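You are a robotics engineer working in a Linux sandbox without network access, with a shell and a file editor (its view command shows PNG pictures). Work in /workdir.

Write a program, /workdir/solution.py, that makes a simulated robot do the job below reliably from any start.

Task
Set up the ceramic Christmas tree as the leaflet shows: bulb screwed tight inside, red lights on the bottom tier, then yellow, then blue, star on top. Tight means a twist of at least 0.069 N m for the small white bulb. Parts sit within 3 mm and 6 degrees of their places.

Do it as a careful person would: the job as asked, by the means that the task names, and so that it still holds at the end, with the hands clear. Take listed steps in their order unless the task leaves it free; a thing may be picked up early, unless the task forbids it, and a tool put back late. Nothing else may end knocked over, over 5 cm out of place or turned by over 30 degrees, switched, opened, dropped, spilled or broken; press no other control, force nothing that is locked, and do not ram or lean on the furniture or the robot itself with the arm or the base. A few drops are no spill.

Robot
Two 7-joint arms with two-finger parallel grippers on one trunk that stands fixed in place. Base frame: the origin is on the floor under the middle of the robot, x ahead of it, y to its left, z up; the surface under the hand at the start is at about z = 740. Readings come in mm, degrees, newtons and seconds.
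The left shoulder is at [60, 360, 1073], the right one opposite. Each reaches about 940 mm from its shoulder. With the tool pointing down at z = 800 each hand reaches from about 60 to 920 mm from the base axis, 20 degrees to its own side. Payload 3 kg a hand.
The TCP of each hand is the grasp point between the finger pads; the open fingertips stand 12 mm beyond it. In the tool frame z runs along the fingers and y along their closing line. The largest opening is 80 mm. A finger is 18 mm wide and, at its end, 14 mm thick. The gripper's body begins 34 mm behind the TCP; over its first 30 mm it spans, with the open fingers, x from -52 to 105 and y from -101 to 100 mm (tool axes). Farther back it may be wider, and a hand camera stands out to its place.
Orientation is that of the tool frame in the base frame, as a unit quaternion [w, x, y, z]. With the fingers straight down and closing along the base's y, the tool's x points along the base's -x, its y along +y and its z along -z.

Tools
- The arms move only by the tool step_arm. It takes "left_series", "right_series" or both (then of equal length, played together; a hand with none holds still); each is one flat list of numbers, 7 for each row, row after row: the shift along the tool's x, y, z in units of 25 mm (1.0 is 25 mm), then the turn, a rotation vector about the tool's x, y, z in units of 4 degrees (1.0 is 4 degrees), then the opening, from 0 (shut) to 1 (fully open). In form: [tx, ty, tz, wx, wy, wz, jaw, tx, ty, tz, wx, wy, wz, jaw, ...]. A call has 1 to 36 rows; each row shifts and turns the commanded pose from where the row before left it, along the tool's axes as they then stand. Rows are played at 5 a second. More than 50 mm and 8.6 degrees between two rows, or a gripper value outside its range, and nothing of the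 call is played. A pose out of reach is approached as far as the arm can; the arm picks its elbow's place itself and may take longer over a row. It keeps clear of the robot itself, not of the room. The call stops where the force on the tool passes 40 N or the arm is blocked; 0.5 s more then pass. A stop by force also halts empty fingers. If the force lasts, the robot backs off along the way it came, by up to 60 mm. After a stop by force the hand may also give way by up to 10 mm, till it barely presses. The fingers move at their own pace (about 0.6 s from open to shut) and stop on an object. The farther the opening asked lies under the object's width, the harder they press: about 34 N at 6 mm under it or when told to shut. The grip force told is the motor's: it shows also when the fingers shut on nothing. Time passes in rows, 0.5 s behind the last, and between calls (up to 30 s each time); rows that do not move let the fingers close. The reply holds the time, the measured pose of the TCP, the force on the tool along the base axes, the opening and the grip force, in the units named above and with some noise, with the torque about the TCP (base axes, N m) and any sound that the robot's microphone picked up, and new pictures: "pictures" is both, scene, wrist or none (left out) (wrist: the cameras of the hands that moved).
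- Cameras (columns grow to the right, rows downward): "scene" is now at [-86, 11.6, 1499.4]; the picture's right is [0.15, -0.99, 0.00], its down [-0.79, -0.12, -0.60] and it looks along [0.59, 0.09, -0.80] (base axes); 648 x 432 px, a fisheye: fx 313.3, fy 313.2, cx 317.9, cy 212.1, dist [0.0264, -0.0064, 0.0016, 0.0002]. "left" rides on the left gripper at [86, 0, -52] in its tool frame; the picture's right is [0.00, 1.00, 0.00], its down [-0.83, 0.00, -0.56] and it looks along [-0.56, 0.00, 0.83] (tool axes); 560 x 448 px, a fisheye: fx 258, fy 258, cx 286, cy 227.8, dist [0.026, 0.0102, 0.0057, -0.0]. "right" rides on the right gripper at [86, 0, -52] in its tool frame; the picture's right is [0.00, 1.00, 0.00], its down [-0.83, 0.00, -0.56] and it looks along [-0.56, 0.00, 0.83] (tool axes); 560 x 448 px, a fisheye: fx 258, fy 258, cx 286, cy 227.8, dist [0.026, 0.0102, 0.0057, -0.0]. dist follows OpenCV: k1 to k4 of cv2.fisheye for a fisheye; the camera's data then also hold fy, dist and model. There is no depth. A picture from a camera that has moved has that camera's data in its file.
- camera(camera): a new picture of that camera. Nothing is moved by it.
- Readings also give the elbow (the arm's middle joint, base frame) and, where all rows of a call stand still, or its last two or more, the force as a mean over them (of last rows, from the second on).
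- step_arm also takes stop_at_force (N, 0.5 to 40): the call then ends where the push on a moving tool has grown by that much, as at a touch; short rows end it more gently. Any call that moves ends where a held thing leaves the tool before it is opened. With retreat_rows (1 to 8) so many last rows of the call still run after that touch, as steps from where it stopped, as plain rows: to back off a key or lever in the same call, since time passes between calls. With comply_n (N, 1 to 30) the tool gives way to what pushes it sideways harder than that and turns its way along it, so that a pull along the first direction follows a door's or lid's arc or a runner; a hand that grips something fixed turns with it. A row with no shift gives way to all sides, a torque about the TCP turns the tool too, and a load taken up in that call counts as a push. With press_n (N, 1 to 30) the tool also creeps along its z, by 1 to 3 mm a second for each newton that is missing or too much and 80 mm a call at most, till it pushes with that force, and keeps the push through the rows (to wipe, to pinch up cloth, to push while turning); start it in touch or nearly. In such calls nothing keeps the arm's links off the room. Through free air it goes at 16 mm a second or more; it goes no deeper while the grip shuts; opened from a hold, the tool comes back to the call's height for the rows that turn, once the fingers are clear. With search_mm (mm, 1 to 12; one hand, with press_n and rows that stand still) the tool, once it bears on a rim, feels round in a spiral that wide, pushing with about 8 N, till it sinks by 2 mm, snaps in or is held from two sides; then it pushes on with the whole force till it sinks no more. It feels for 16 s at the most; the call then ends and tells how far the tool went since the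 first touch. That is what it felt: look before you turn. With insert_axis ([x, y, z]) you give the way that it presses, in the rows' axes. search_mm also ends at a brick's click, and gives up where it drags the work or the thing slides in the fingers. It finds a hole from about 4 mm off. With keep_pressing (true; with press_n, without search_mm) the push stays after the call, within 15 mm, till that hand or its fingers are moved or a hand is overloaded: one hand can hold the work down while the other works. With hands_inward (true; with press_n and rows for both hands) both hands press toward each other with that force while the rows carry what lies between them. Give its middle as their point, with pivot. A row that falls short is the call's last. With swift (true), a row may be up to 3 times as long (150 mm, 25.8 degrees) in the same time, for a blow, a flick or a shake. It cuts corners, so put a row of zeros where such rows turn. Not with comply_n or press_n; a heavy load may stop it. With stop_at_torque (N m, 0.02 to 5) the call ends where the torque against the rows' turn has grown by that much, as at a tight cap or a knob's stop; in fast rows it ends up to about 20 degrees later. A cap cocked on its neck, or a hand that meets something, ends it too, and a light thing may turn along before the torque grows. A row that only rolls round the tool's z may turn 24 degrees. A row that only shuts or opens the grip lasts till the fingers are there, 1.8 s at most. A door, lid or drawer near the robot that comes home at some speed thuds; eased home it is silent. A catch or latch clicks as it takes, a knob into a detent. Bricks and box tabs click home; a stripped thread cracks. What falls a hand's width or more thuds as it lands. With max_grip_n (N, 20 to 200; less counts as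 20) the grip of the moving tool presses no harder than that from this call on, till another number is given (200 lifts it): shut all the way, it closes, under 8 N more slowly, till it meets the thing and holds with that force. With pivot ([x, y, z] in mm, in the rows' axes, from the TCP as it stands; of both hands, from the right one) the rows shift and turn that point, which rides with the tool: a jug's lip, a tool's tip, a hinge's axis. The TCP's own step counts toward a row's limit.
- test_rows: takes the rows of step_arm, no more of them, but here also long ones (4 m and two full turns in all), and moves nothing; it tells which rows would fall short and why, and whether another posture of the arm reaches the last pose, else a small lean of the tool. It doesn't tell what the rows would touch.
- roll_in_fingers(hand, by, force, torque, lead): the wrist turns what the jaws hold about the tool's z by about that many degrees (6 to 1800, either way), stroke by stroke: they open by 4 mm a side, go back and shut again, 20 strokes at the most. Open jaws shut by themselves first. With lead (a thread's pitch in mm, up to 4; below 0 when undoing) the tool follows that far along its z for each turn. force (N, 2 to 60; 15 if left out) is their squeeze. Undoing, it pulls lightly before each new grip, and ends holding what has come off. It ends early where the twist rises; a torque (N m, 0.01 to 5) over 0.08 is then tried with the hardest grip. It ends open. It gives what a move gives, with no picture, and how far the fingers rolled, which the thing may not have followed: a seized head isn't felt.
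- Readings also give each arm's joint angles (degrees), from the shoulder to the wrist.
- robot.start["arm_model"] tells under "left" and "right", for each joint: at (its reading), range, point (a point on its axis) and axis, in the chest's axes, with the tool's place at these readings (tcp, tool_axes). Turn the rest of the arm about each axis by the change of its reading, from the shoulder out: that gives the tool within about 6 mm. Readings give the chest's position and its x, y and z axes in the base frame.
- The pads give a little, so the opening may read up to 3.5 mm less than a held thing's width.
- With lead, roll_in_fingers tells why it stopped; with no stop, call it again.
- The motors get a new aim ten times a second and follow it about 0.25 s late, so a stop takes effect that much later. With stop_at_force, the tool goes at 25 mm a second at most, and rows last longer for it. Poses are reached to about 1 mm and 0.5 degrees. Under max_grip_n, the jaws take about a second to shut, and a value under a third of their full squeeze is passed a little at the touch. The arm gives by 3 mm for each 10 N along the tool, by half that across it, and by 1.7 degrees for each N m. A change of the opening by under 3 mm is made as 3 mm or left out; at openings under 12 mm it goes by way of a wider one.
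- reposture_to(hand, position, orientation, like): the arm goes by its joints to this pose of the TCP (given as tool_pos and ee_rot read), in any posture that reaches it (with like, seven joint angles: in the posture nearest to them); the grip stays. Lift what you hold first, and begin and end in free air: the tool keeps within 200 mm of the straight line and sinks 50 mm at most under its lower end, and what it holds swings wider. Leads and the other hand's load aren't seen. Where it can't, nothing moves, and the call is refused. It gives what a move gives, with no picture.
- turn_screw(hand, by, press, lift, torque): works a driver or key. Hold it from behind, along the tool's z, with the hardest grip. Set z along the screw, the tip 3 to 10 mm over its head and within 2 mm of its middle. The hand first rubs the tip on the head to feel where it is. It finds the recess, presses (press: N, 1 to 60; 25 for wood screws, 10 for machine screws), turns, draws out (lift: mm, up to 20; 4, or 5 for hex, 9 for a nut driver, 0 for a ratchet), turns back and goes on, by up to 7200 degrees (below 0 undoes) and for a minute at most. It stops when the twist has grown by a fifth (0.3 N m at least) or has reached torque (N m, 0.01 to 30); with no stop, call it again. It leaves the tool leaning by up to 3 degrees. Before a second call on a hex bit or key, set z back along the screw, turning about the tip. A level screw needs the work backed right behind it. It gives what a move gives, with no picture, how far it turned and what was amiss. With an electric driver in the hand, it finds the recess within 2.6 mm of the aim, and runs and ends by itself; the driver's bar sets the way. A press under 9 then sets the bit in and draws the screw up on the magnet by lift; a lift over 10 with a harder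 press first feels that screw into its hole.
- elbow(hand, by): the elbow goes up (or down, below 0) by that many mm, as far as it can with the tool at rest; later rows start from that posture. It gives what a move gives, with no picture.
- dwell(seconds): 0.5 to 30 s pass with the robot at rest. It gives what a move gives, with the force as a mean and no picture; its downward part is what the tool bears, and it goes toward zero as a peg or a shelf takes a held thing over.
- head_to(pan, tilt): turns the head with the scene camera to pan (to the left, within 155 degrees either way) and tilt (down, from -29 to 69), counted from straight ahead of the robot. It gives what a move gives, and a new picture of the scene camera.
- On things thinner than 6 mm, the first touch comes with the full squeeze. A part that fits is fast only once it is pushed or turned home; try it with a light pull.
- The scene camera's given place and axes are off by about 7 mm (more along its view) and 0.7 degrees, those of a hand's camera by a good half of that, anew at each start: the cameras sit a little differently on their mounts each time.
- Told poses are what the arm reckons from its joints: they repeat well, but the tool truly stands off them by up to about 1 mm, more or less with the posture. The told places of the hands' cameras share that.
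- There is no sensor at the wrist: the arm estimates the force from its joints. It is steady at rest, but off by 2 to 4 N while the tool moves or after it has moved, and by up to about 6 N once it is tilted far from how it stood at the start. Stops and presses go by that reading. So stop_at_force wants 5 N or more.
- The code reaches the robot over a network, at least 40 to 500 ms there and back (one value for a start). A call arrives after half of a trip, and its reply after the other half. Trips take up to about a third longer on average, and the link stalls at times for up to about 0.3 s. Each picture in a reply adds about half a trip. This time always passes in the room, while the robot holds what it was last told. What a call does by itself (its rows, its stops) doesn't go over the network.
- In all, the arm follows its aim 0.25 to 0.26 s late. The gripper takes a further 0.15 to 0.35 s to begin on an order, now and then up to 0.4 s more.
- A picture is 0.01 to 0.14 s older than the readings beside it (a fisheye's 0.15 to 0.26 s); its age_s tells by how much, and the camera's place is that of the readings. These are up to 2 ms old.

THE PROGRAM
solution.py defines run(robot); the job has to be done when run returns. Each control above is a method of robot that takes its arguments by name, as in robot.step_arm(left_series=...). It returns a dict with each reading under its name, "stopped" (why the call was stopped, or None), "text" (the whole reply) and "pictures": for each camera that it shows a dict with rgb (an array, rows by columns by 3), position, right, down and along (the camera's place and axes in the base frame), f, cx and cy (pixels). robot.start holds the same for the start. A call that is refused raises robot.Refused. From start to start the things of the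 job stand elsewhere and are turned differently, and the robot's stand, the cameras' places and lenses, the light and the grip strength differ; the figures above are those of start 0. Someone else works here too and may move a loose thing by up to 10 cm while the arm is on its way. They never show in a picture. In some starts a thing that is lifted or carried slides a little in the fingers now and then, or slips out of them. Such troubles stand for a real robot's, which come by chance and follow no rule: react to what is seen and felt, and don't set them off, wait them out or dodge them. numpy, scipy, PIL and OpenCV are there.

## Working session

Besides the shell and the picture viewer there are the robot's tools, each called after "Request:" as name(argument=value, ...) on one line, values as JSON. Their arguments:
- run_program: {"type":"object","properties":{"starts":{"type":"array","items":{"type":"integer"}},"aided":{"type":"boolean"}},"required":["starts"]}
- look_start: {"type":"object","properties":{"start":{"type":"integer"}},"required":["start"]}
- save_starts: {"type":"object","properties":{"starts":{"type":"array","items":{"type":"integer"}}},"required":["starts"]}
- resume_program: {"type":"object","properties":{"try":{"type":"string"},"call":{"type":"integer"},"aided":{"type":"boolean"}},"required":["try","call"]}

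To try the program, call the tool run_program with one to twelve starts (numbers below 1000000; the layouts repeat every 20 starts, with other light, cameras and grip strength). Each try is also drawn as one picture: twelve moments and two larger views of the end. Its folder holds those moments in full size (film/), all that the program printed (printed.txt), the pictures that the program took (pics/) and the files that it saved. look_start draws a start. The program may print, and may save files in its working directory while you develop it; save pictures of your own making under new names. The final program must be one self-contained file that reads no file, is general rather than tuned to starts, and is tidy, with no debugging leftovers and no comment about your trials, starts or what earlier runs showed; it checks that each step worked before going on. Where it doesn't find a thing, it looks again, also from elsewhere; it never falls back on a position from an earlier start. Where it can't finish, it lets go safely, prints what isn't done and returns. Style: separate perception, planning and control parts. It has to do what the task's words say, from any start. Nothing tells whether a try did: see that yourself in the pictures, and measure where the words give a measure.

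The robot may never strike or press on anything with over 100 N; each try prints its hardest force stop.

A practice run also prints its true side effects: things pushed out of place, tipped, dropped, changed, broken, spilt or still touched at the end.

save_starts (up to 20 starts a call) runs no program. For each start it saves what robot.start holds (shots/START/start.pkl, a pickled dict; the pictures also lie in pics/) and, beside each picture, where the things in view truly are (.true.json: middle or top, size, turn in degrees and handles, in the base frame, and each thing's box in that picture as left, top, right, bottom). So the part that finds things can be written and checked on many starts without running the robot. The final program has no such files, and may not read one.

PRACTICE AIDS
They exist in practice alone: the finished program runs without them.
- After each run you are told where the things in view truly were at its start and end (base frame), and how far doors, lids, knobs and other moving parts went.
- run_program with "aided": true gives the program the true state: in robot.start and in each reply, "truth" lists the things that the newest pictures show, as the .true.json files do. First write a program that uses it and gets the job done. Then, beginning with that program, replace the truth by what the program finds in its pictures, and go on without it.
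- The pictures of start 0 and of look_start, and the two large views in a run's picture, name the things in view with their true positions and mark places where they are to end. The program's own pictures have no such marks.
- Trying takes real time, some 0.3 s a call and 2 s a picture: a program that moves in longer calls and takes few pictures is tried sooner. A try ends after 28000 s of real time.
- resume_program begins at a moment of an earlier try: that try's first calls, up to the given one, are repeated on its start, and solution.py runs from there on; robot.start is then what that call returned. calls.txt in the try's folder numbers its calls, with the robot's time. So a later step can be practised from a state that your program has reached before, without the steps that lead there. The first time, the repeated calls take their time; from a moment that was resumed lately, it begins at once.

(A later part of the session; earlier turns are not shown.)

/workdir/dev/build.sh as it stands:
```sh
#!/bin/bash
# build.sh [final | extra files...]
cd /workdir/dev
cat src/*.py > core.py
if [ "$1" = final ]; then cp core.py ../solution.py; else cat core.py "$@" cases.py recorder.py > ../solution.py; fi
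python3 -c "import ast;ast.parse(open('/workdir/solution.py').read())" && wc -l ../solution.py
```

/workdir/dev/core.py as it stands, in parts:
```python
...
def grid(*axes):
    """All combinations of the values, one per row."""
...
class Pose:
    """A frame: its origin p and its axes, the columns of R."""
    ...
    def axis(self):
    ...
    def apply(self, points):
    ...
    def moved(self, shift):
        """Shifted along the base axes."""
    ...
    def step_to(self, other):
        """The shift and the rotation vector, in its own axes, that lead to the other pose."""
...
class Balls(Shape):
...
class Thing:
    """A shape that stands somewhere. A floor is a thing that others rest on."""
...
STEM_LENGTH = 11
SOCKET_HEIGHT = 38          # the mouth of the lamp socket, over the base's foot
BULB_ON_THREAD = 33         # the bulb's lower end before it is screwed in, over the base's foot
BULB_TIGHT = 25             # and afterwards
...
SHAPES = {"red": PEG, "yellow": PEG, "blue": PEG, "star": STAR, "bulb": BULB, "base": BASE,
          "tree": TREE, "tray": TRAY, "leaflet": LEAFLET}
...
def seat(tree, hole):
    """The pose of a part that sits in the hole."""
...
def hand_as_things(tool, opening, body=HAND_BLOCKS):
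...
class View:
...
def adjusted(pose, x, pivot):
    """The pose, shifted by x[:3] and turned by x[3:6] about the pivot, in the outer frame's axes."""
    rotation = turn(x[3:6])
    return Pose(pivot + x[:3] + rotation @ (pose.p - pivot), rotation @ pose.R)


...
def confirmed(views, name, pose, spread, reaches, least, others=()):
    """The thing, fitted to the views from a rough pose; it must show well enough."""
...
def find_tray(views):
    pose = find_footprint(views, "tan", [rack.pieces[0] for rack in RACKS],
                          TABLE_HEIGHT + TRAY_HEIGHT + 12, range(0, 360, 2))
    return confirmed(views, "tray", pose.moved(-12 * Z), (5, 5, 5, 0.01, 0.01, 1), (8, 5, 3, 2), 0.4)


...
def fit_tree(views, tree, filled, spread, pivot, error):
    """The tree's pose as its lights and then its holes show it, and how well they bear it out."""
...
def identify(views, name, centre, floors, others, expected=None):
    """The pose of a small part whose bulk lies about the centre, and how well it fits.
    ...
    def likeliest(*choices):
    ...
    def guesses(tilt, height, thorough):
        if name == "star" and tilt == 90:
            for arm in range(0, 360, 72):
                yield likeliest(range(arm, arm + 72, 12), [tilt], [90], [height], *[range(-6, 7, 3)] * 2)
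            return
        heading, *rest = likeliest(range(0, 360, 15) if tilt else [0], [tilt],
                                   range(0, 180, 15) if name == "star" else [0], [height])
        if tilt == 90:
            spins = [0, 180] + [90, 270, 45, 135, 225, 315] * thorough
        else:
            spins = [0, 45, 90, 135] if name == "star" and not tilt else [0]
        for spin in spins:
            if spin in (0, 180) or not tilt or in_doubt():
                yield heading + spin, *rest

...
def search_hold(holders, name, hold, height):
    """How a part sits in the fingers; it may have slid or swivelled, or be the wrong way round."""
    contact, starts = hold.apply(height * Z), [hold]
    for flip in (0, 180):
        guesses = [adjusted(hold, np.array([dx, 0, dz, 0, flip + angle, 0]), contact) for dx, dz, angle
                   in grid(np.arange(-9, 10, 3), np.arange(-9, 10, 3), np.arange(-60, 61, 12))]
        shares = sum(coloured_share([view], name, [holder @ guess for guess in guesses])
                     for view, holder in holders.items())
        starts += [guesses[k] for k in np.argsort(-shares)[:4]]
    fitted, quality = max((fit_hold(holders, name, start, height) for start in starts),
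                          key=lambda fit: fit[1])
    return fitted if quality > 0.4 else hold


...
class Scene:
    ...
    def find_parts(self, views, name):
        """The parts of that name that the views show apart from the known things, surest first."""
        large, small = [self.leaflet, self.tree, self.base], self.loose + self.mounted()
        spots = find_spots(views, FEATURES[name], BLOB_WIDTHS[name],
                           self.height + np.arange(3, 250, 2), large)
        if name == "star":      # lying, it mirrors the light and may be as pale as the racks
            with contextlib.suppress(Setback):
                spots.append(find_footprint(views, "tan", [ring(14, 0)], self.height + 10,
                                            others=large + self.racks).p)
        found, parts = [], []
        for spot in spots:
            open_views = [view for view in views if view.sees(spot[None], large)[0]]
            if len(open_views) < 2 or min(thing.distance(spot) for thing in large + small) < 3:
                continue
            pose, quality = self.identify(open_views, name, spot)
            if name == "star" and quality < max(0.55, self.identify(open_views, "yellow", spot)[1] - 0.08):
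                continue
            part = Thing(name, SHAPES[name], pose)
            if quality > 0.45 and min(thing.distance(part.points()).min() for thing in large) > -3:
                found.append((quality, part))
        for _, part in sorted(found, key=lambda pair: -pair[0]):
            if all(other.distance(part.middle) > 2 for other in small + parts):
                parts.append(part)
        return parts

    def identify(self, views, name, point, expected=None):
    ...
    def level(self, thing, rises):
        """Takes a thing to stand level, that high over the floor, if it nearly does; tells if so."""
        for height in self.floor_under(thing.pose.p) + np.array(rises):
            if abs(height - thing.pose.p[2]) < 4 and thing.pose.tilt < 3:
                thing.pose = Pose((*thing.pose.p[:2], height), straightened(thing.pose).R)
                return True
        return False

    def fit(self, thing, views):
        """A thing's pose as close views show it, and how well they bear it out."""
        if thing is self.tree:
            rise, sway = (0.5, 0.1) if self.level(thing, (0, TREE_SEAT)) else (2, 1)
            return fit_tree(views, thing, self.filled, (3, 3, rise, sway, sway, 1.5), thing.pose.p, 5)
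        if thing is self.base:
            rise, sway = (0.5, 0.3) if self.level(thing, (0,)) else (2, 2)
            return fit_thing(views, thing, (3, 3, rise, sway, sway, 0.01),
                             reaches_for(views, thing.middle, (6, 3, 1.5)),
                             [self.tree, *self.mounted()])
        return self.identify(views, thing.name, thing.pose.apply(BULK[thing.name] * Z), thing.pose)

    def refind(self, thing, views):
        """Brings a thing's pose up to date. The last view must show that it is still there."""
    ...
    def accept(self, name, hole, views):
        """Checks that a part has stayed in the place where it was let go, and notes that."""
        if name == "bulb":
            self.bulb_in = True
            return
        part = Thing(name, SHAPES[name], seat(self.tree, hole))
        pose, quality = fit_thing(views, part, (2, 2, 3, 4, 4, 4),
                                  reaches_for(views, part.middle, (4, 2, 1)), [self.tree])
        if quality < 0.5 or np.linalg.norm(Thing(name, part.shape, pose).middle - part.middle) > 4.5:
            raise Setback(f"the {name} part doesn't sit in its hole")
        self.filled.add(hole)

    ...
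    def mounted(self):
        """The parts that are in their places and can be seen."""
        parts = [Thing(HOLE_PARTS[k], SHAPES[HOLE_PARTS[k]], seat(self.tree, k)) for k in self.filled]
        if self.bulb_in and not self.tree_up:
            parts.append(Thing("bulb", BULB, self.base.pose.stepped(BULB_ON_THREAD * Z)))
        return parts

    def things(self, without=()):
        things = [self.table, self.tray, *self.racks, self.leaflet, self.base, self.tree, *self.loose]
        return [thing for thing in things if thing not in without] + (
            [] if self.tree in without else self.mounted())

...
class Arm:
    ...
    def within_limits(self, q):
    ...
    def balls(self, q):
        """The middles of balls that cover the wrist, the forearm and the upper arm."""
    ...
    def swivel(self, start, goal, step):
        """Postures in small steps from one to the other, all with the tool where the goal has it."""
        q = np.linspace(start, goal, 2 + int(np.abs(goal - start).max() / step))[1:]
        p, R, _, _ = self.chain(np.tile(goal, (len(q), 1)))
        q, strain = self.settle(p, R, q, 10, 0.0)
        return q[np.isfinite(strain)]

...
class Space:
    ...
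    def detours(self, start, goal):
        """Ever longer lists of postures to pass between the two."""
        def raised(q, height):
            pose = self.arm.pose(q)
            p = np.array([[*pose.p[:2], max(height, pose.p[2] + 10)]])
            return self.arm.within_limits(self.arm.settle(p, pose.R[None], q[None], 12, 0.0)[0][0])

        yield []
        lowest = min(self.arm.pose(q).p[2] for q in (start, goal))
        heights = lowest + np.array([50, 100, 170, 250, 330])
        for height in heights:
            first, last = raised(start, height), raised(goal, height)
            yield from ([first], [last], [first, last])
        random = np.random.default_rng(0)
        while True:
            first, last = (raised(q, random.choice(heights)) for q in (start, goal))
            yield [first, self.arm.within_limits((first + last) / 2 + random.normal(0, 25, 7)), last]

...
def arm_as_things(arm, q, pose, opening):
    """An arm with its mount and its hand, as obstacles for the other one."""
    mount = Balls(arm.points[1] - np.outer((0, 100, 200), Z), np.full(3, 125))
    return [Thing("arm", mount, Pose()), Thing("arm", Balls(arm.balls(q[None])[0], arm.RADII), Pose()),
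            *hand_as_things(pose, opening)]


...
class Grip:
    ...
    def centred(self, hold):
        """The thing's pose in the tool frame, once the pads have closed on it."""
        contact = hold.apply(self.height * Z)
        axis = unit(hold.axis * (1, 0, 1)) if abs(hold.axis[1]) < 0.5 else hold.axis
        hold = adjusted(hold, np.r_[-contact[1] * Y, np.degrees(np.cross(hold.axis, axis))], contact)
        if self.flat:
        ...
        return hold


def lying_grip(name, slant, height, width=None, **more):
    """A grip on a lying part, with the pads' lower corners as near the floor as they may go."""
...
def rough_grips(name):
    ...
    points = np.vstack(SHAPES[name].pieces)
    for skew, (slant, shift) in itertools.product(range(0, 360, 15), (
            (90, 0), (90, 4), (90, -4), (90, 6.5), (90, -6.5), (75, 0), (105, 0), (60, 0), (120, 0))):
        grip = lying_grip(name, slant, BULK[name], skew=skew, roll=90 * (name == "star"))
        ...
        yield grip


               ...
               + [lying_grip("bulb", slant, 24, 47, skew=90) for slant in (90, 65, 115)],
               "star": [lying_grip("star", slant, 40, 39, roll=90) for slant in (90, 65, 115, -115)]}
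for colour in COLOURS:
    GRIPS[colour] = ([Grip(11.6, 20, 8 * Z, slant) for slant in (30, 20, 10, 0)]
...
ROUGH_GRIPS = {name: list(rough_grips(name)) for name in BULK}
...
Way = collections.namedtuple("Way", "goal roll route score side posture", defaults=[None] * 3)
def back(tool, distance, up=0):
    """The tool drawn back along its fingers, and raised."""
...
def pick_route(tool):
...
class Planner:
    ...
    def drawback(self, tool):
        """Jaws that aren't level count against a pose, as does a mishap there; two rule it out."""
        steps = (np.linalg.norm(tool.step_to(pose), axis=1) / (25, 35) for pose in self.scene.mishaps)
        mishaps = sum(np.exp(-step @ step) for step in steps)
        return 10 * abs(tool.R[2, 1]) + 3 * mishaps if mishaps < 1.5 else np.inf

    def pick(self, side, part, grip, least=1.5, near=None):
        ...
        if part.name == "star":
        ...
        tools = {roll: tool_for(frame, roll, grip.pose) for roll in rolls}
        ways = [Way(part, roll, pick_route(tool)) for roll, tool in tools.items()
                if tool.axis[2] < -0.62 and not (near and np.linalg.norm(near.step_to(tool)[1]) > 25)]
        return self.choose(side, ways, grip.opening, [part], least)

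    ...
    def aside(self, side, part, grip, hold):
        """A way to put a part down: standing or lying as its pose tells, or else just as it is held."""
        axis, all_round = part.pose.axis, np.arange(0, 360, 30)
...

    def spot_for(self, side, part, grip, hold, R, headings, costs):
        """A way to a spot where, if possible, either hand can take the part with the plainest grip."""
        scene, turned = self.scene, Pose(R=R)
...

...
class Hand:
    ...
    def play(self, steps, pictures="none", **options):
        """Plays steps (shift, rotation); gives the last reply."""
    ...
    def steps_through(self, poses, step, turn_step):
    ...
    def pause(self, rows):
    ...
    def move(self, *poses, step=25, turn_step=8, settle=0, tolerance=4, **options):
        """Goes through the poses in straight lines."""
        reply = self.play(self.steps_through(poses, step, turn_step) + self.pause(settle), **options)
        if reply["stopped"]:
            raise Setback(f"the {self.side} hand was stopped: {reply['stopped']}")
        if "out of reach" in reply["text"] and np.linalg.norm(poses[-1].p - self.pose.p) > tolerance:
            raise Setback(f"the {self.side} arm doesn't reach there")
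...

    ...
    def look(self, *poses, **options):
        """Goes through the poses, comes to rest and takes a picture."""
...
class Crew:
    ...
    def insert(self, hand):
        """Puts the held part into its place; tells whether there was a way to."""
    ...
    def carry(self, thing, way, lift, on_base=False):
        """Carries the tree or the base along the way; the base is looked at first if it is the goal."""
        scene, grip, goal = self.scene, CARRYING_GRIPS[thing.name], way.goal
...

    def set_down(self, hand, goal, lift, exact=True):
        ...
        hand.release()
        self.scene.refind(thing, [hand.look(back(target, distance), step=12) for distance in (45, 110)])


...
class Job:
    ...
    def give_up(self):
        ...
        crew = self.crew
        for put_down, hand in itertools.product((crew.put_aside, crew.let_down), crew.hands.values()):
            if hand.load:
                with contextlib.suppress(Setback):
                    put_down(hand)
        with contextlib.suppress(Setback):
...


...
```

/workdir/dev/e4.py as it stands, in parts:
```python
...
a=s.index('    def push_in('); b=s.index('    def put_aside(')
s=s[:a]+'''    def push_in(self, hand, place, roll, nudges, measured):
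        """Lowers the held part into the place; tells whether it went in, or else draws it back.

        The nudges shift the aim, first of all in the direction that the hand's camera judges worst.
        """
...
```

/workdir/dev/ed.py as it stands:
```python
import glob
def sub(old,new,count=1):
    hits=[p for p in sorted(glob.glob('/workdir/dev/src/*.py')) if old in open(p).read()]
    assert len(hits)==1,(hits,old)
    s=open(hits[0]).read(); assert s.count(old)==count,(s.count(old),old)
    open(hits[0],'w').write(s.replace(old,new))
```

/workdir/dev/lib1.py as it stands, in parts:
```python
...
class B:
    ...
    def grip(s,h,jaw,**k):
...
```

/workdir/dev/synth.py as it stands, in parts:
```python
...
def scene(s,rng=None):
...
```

```bash
cd /workdir/dev; python3 - <<'E'
from ed import sub
sub('''"""The pose, shifted by x[:3] and turned by x[3:6] about the pivot, in the outer frame's axes."""''','''"""The pose, shifted by x[:3] and turned by x[3:6] about the pivot, in the outer axes."""''')
sub('''    return confirmed(views, "tray", pose.moved(-12 * Z), (5, 5, 5, 0.01, 0.01, 1), (8, 5, 3, 2), 0.4)''','''    return confirmed(views, "tray", pose.moved(-12 * Z), (5, 5, 5, 0.01, 0.01, 1),
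                     (8, 5, 3, 2), 0.4)''')
sub('''            for arm in range(0, 360, 72):
                yield likeliest(range(arm, arm + 72, 12), [tilt], [90], [height], *[range(-6, 7, 3)] * 2)''','''            shifts = range(-6, 7, 3)
            for arm in range(0, 360, 72):
                yield likeliest(range(arm, arm + 72, 12), [tilt], [90], [height], shifts, shifts)''')
sub('''        guesses = [adjusted(hold, np.array([dx, 0, dz, 0, flip + angle, 0]), contact) for dx, dz, angle
                   in grid(np.arange(-9, 10, 3), np.arange(-9, 10, 3), np.arange(-60, 61, 12))]''','''        guesses = [adjusted(hold, np.array([dx, 0, dz, 0, flip + angle, 0]), contact)
                   for dx, dz, angle in grid(range(-9, 10, 3), range(-9, 10, 3), range(-60, 61, 12))]'''.replace("for dx, dz, angle in grid(range(-9, 10, 3), range(-9, 10, 3), range(-60, 61, 12))","for dx, dz, angle in grid(shifts, shifts, range(-60, 61, 12))"))
sub('''    contact, starts = hold.apply(height * Z), [hold]''','''    contact, starts, shifts = hold.apply(height * Z), [hold], range(-9, 10, 3)''')
sub('''            if name == "star" and quality < max(0.55, self.identify(open_views, "yellow", spot)[1] - 0.08):
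                continue''','''            if name == "star":      # a yellow light has much the same colour
                if quality < max(0.55, self.identify(open_views, "yellow", spot)[1] - 0.08):
                    continue''')
sub('''"""Takes a thing to stand level, that high over the floor, if it nearly does; tells if so."""''','''"""Takes a thing to stand level, so high over the floor, if it nearly does; tells if so."""''')
sub('''            return fit_tree(views, thing, self.filled, (3, 3, rise, sway, sway, 1.5), thing.pose.p, 5)''','''            return fit_tree(views, thing, self.filled, (3, 3, rise, sway, sway, 1.5),
                            thing.pose.p, 5)''')
sub('''        if quality < 0.5 or np.linalg.norm(Thing(name, part.shape, pose).middle - part.middle) > 4.5:''','''        offset = np.linalg.norm(Thing(name, part.shape, pose).middle - part.middle)
        if quality < 0.5 or offset > 4.5:''')
sub('''        parts = [Thing(HOLE_PARTS[k], SHAPES[HOLE_PARTS[k]], seat(self.tree, k)) for k in self.filled]''','''        parts = [Thing(name, SHAPES[name], seat(self.tree, k))
                 for k, name in enumerate(HOLE_PARTS) if k in self.filled]''')
sub('''        things = [self.table, self.tray, *self.racks, self.leaflet, self.base, self.tree, *self.loose]''','''        things = [self.table, *self.screens, self.leaflet, self.base, self.tree, *self.loose]''')
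sub('''"""Postures in small steps from one to the other, all with the tool where the goal has it."""''','''"""Postures in small steps from one to the other, all with the goal's pose of the tool."""''')
sub('''            yield [first, self.arm.within_limits((first + last) / 2 + random.normal(0, 25, 7)), last]''','''            between = self.arm.within_limits((first + last) / 2 + random.normal(0, 25, 7))
            yield [first, between, last]''')
sub('''    return [Thing("arm", mount, Pose()), Thing("arm", Balls(arm.balls(q[None])[0], arm.RADII), Pose()),
            *hand_as_things(pose, opening)]''','''    links = Balls(arm.balls(q[None])[0], arm.RADII)
    return [Thing("arm", mount, Pose()), Thing("arm", links, Pose()), *hand_as_things(pose, opening)]'''.replace('''Pose()), *hand_as_things(pose, opening)]''','''Pose()),
            *hand_as_things(pose, opening)]'''))
sub('''        hold = adjusted(hold, np.r_[-contact[1] * Y, np.degrees(np.cross(hold.axis, axis))], contact)''','''        rotation = np.degrees(np.cross(hold.axis, axis))
        hold = adjusted(hold, np.r_[-contact[1] * Y, rotation], contact)''')
sub('''    for skew, (slant, shift) in itertools.product(range(0, 360, 15), (
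            (90, 0), (90, 4), (90, -4), (90, 6.5), (90, -6.5), (75, 0), (105, 0), (60, 0), (120, 0))):''','''    kinds = ([(90, shift) for shift in (0, 4, -4, 6.5, -6.5)]
             + [(slant, 0) for slant in (75, 105, 60, 120)])
    for skew, (slant, shift) in itertools.product(range(0, 360, 15), kinds):''')
sub('''               "star": [lying_grip("star", slant, 40, 39, roll=90) for slant in (90, 65, 115, -115)]}''','''               "star": [lying_grip("star", slant, 40, 39, roll=90)
                        for slant in (90, 65, 115, -115)]}''')
sub('''        steps = (np.linalg.norm(tool.step_to(pose), axis=1) / (25, 35) for pose in self.scene.mishaps)''','''        steps = (np.linalg.norm(tool.step_to(pose), axis=1) / (25, 35)
                 for pose in self.scene.mishaps)''')
sub('''        ways = [Way(part, roll, pick_route(tool)) for roll, tool in tools.items()
                if tool.axis[2] < -0.62 and not (near and np.linalg.norm(near.step_to(tool)[1]) > 25)]''','''        ways = [Way(part, roll, pick_route(tool)) for roll, tool in tools.items()
                if tool.axis[2] < -0.62
                and not (near and np.linalg.norm(near.step_to(tool)[1]) > 25)]''')
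sub('''"""A way to put a part down: standing or lying as its pose tells, or else just as it is held."""''','''"""A way to put a part down: standing or lying as its pose tells, or else as it is held."""''')
sub('''"""A way to a spot where, if possible, either hand can take the part with the plainest grip."""''','''"""A way to a spot where, if possible, either hand can take the part with a plain grip."""''')
sub('''        reply = self.play(self.steps_through(poses, step, turn_step) + self.pause(settle), **options)''','''        steps = self.steps_through(poses, step, turn_step) + self.pause(settle)
        reply = self.play(steps, **options)''')
sub('''        if "out of reach" in reply["text"] and np.linalg.norm(poses[-1].p - self.pose.p) > tolerance:''','''        short = np.linalg.norm(poses[-1].p - self.pose.p)
        if "out of reach" in reply["text"] and short > tolerance:''')
sub('''"""Carries the tree or the base along the way; the base is looked at first if it is the goal."""''','''"""Carries the tree or the base along the way; a base that is the goal is looked at first."""'''.replace("a base that is the goal is looked at first","it looks at the place on the base first"))
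sub('''        self.scene.refind(thing, [hand.look(back(target, distance), step=12) for distance in (45, 110)])''','''        self.scene.refind(thing, [hand.look(back(target, gap), step=12) for gap in (45, 110)])''')
sub('''        for put_down, hand in itertools.product((crew.put_aside, crew.let_down), crew.hands.values()):
            if hand.load:
                with contextlib.suppress(Setback):
                    put_down(hand)''','''        for put_down in (crew.put_aside, crew.let_down):
            for hand in filter(lambda hand: hand.load, crew.hands.values()):
                with contextlib.suppress(Setback):
                    put_down(hand)''')
sub('''SOCKET_HEIGHT = 38          # the mouth of the lamp socket, over the base's foot
''','')
E
awk 'length>100{print FILENAME":"FNR":"$0}' src/*.py; ./build.sh final; export OMP_NUM_THREADS=1 OPENBLAS_NUM_THREADS=1; diff <(cat src_bak_037/*.py) core.py | grep -c '^[<>]'; cat t_tr.py | head -50
```

```text
2319 ../solution.py
137
from t_plan import *
import t_plan
class KinHand:
    def __init__(s,side): s.side=side; s.load=None; s.arm=ARMS[side]; s.posture=s.arm.rest.copy(); s.width=20
    pose=property(lambda s:s.arm.pose(s.posture))
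    carried=Hand.carried
    def set_opening(s,o): s.width=o
    def follow(s,qs): STAT.append(len(qs)); s.posture=qs[-1]
    def go(s,*poses):
        for p in poses: s.posture=s.arm.settle(p.p[None],p.R[None],s.posture[None],10,0.0)[0][0]
STAT=[]; TT=[]
_tr=Space.transit
def tr(s,a,b):
    t=time.time(); r=_tr(s,a,b); TT.append(time.time()-t); return r
Space.transit=tr
class KinCrew(FakeCrew):
    def __init__(s,S): super().__init__(S); s.hands={k:KinHand(k) for k in SIDES}
    def take(s,pick,grip):
        h=s.begin(pick,grip.opening); h.go(pick.route[1],pick.route[-1],pick.route[-1].moved(50*Z)); h.width=grip.widths[0]+4.5
        return super().take(pick,grip)
    def insert(s,h):
        put=s.planner.put(h.side,h.load.name,h.grip,h.hold,0.3)
        if put: s.begin(put); h.go(put.route[1],put.route[-1],put.route[1],put.route[0]); h.width=h.grip.opening
        return super().insert(h)
    def put_aside(s,h):
        w=s.planner.aside(h.side,h.load,h.grip,h.hold)
        if w: s.begin(w); h.go(w.route[-1],w.route[0]); h.width=h.grip.opening
        return super().put_aside(h)
    def carry(s,t,way,lift,on_base=False):
        h=s.begin(way,CARRYING_GRIPS[t.name].opening); h.go(*way.route[1:],back(way.route[-1],110)); super().carry(t,way,lift,on_base)
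def play(S,label):
    STAT.clear(); TT.clear()
    J=Job.__new__(Job); J.crew=KinCrew(S); J.base_checked=J.bulb_tight=False; t0=time.time(); msg=''
    try:
        for _ in range(70):
            if not J.left_to_do(): break
            J.step()
        else: msg=' LOOP '+J.crew.log[-200:]
    except Setback as e: msg=' !!! '+str(e)+' after'+J.crew.log[-150:]
    print(label,np.bincount(STAT),'slowest %.1f'%max(TT or [0]),'asides',J.crew.log.count('ASIDE'),'trees',J.crew.log.count('TREE'),msg,'%.0fs'%(time.time()-t0),flush=True)
    return J
if __name__=='__main__':
  for s in map(int,sys.argv[1:]): play(scene(s%20,np.random.default_rng(s)),s)
```

```bash
cd /workdir/dev; export OMP_NUM_THREADS=1 OPENBLAS_NUM_THREADS=1; (python3 t_tr.py 0 3 7 > o1.txt 2>&1 &); python3 t_tr.py 12 15 18 > o2.txt 2>&1; sleep 5; cat o1.txt o2.txt; python3 - <<'E'
import sys; sys.path.insert(0,'/workdir/dev')
import core as C, core_old as O, numpy as np
for n in C.BULK:
    assert all(np.allclose(a.pose.p,b.pose.p) and np.allclose(a.pose.R,b.pose.R) for a,b in zip(C.ROUGH_GRIPS[n],O.ROUGH_GRIPS[n])) and len(C.ROUGH_GRIPS[n])==len(O.ROUGH_GRIPS[n])
print('ok')
E
cp -r src src_bak_038; cmp core.py ../solution.py
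```

```text
0 [ 0 24  9  6] slowest 0.4 asides 2 trees 1  23s
3 [ 0 36  4  7] slowest 0.5 asides 2 trees 3  28s
7 [ 0 26  7  4] slowest 0.5 asides 0 trees 1  14s
12 [ 0 29  6  5] slowest 0.4 asides 1 trees 4  30s
15 [ 0 26 11  7] slowest 0.5 asides 1 trees 2  22s
18 [ 0 30 13  7] slowest 0.5 asides 5 trees 1  34s
ok
```

```bash
cd /workdir/dev; cmp core.py ../solution.py && wc -l ../solution.py && md5sum ../solution.py; ls ../runs | tail -4; tail -5 ../solution.py; pgrep -af python | head
```

```text
2319 ../solution.py
a3a215f106eb6d84723868ac77a11e5b  ../solution.py
037_start31
037_start35
037_start36
037_start38
        print("Not done:", ", ".join(self.left_to_do()) or "the last check")


def run(robot):
    Job(robot).run()
```

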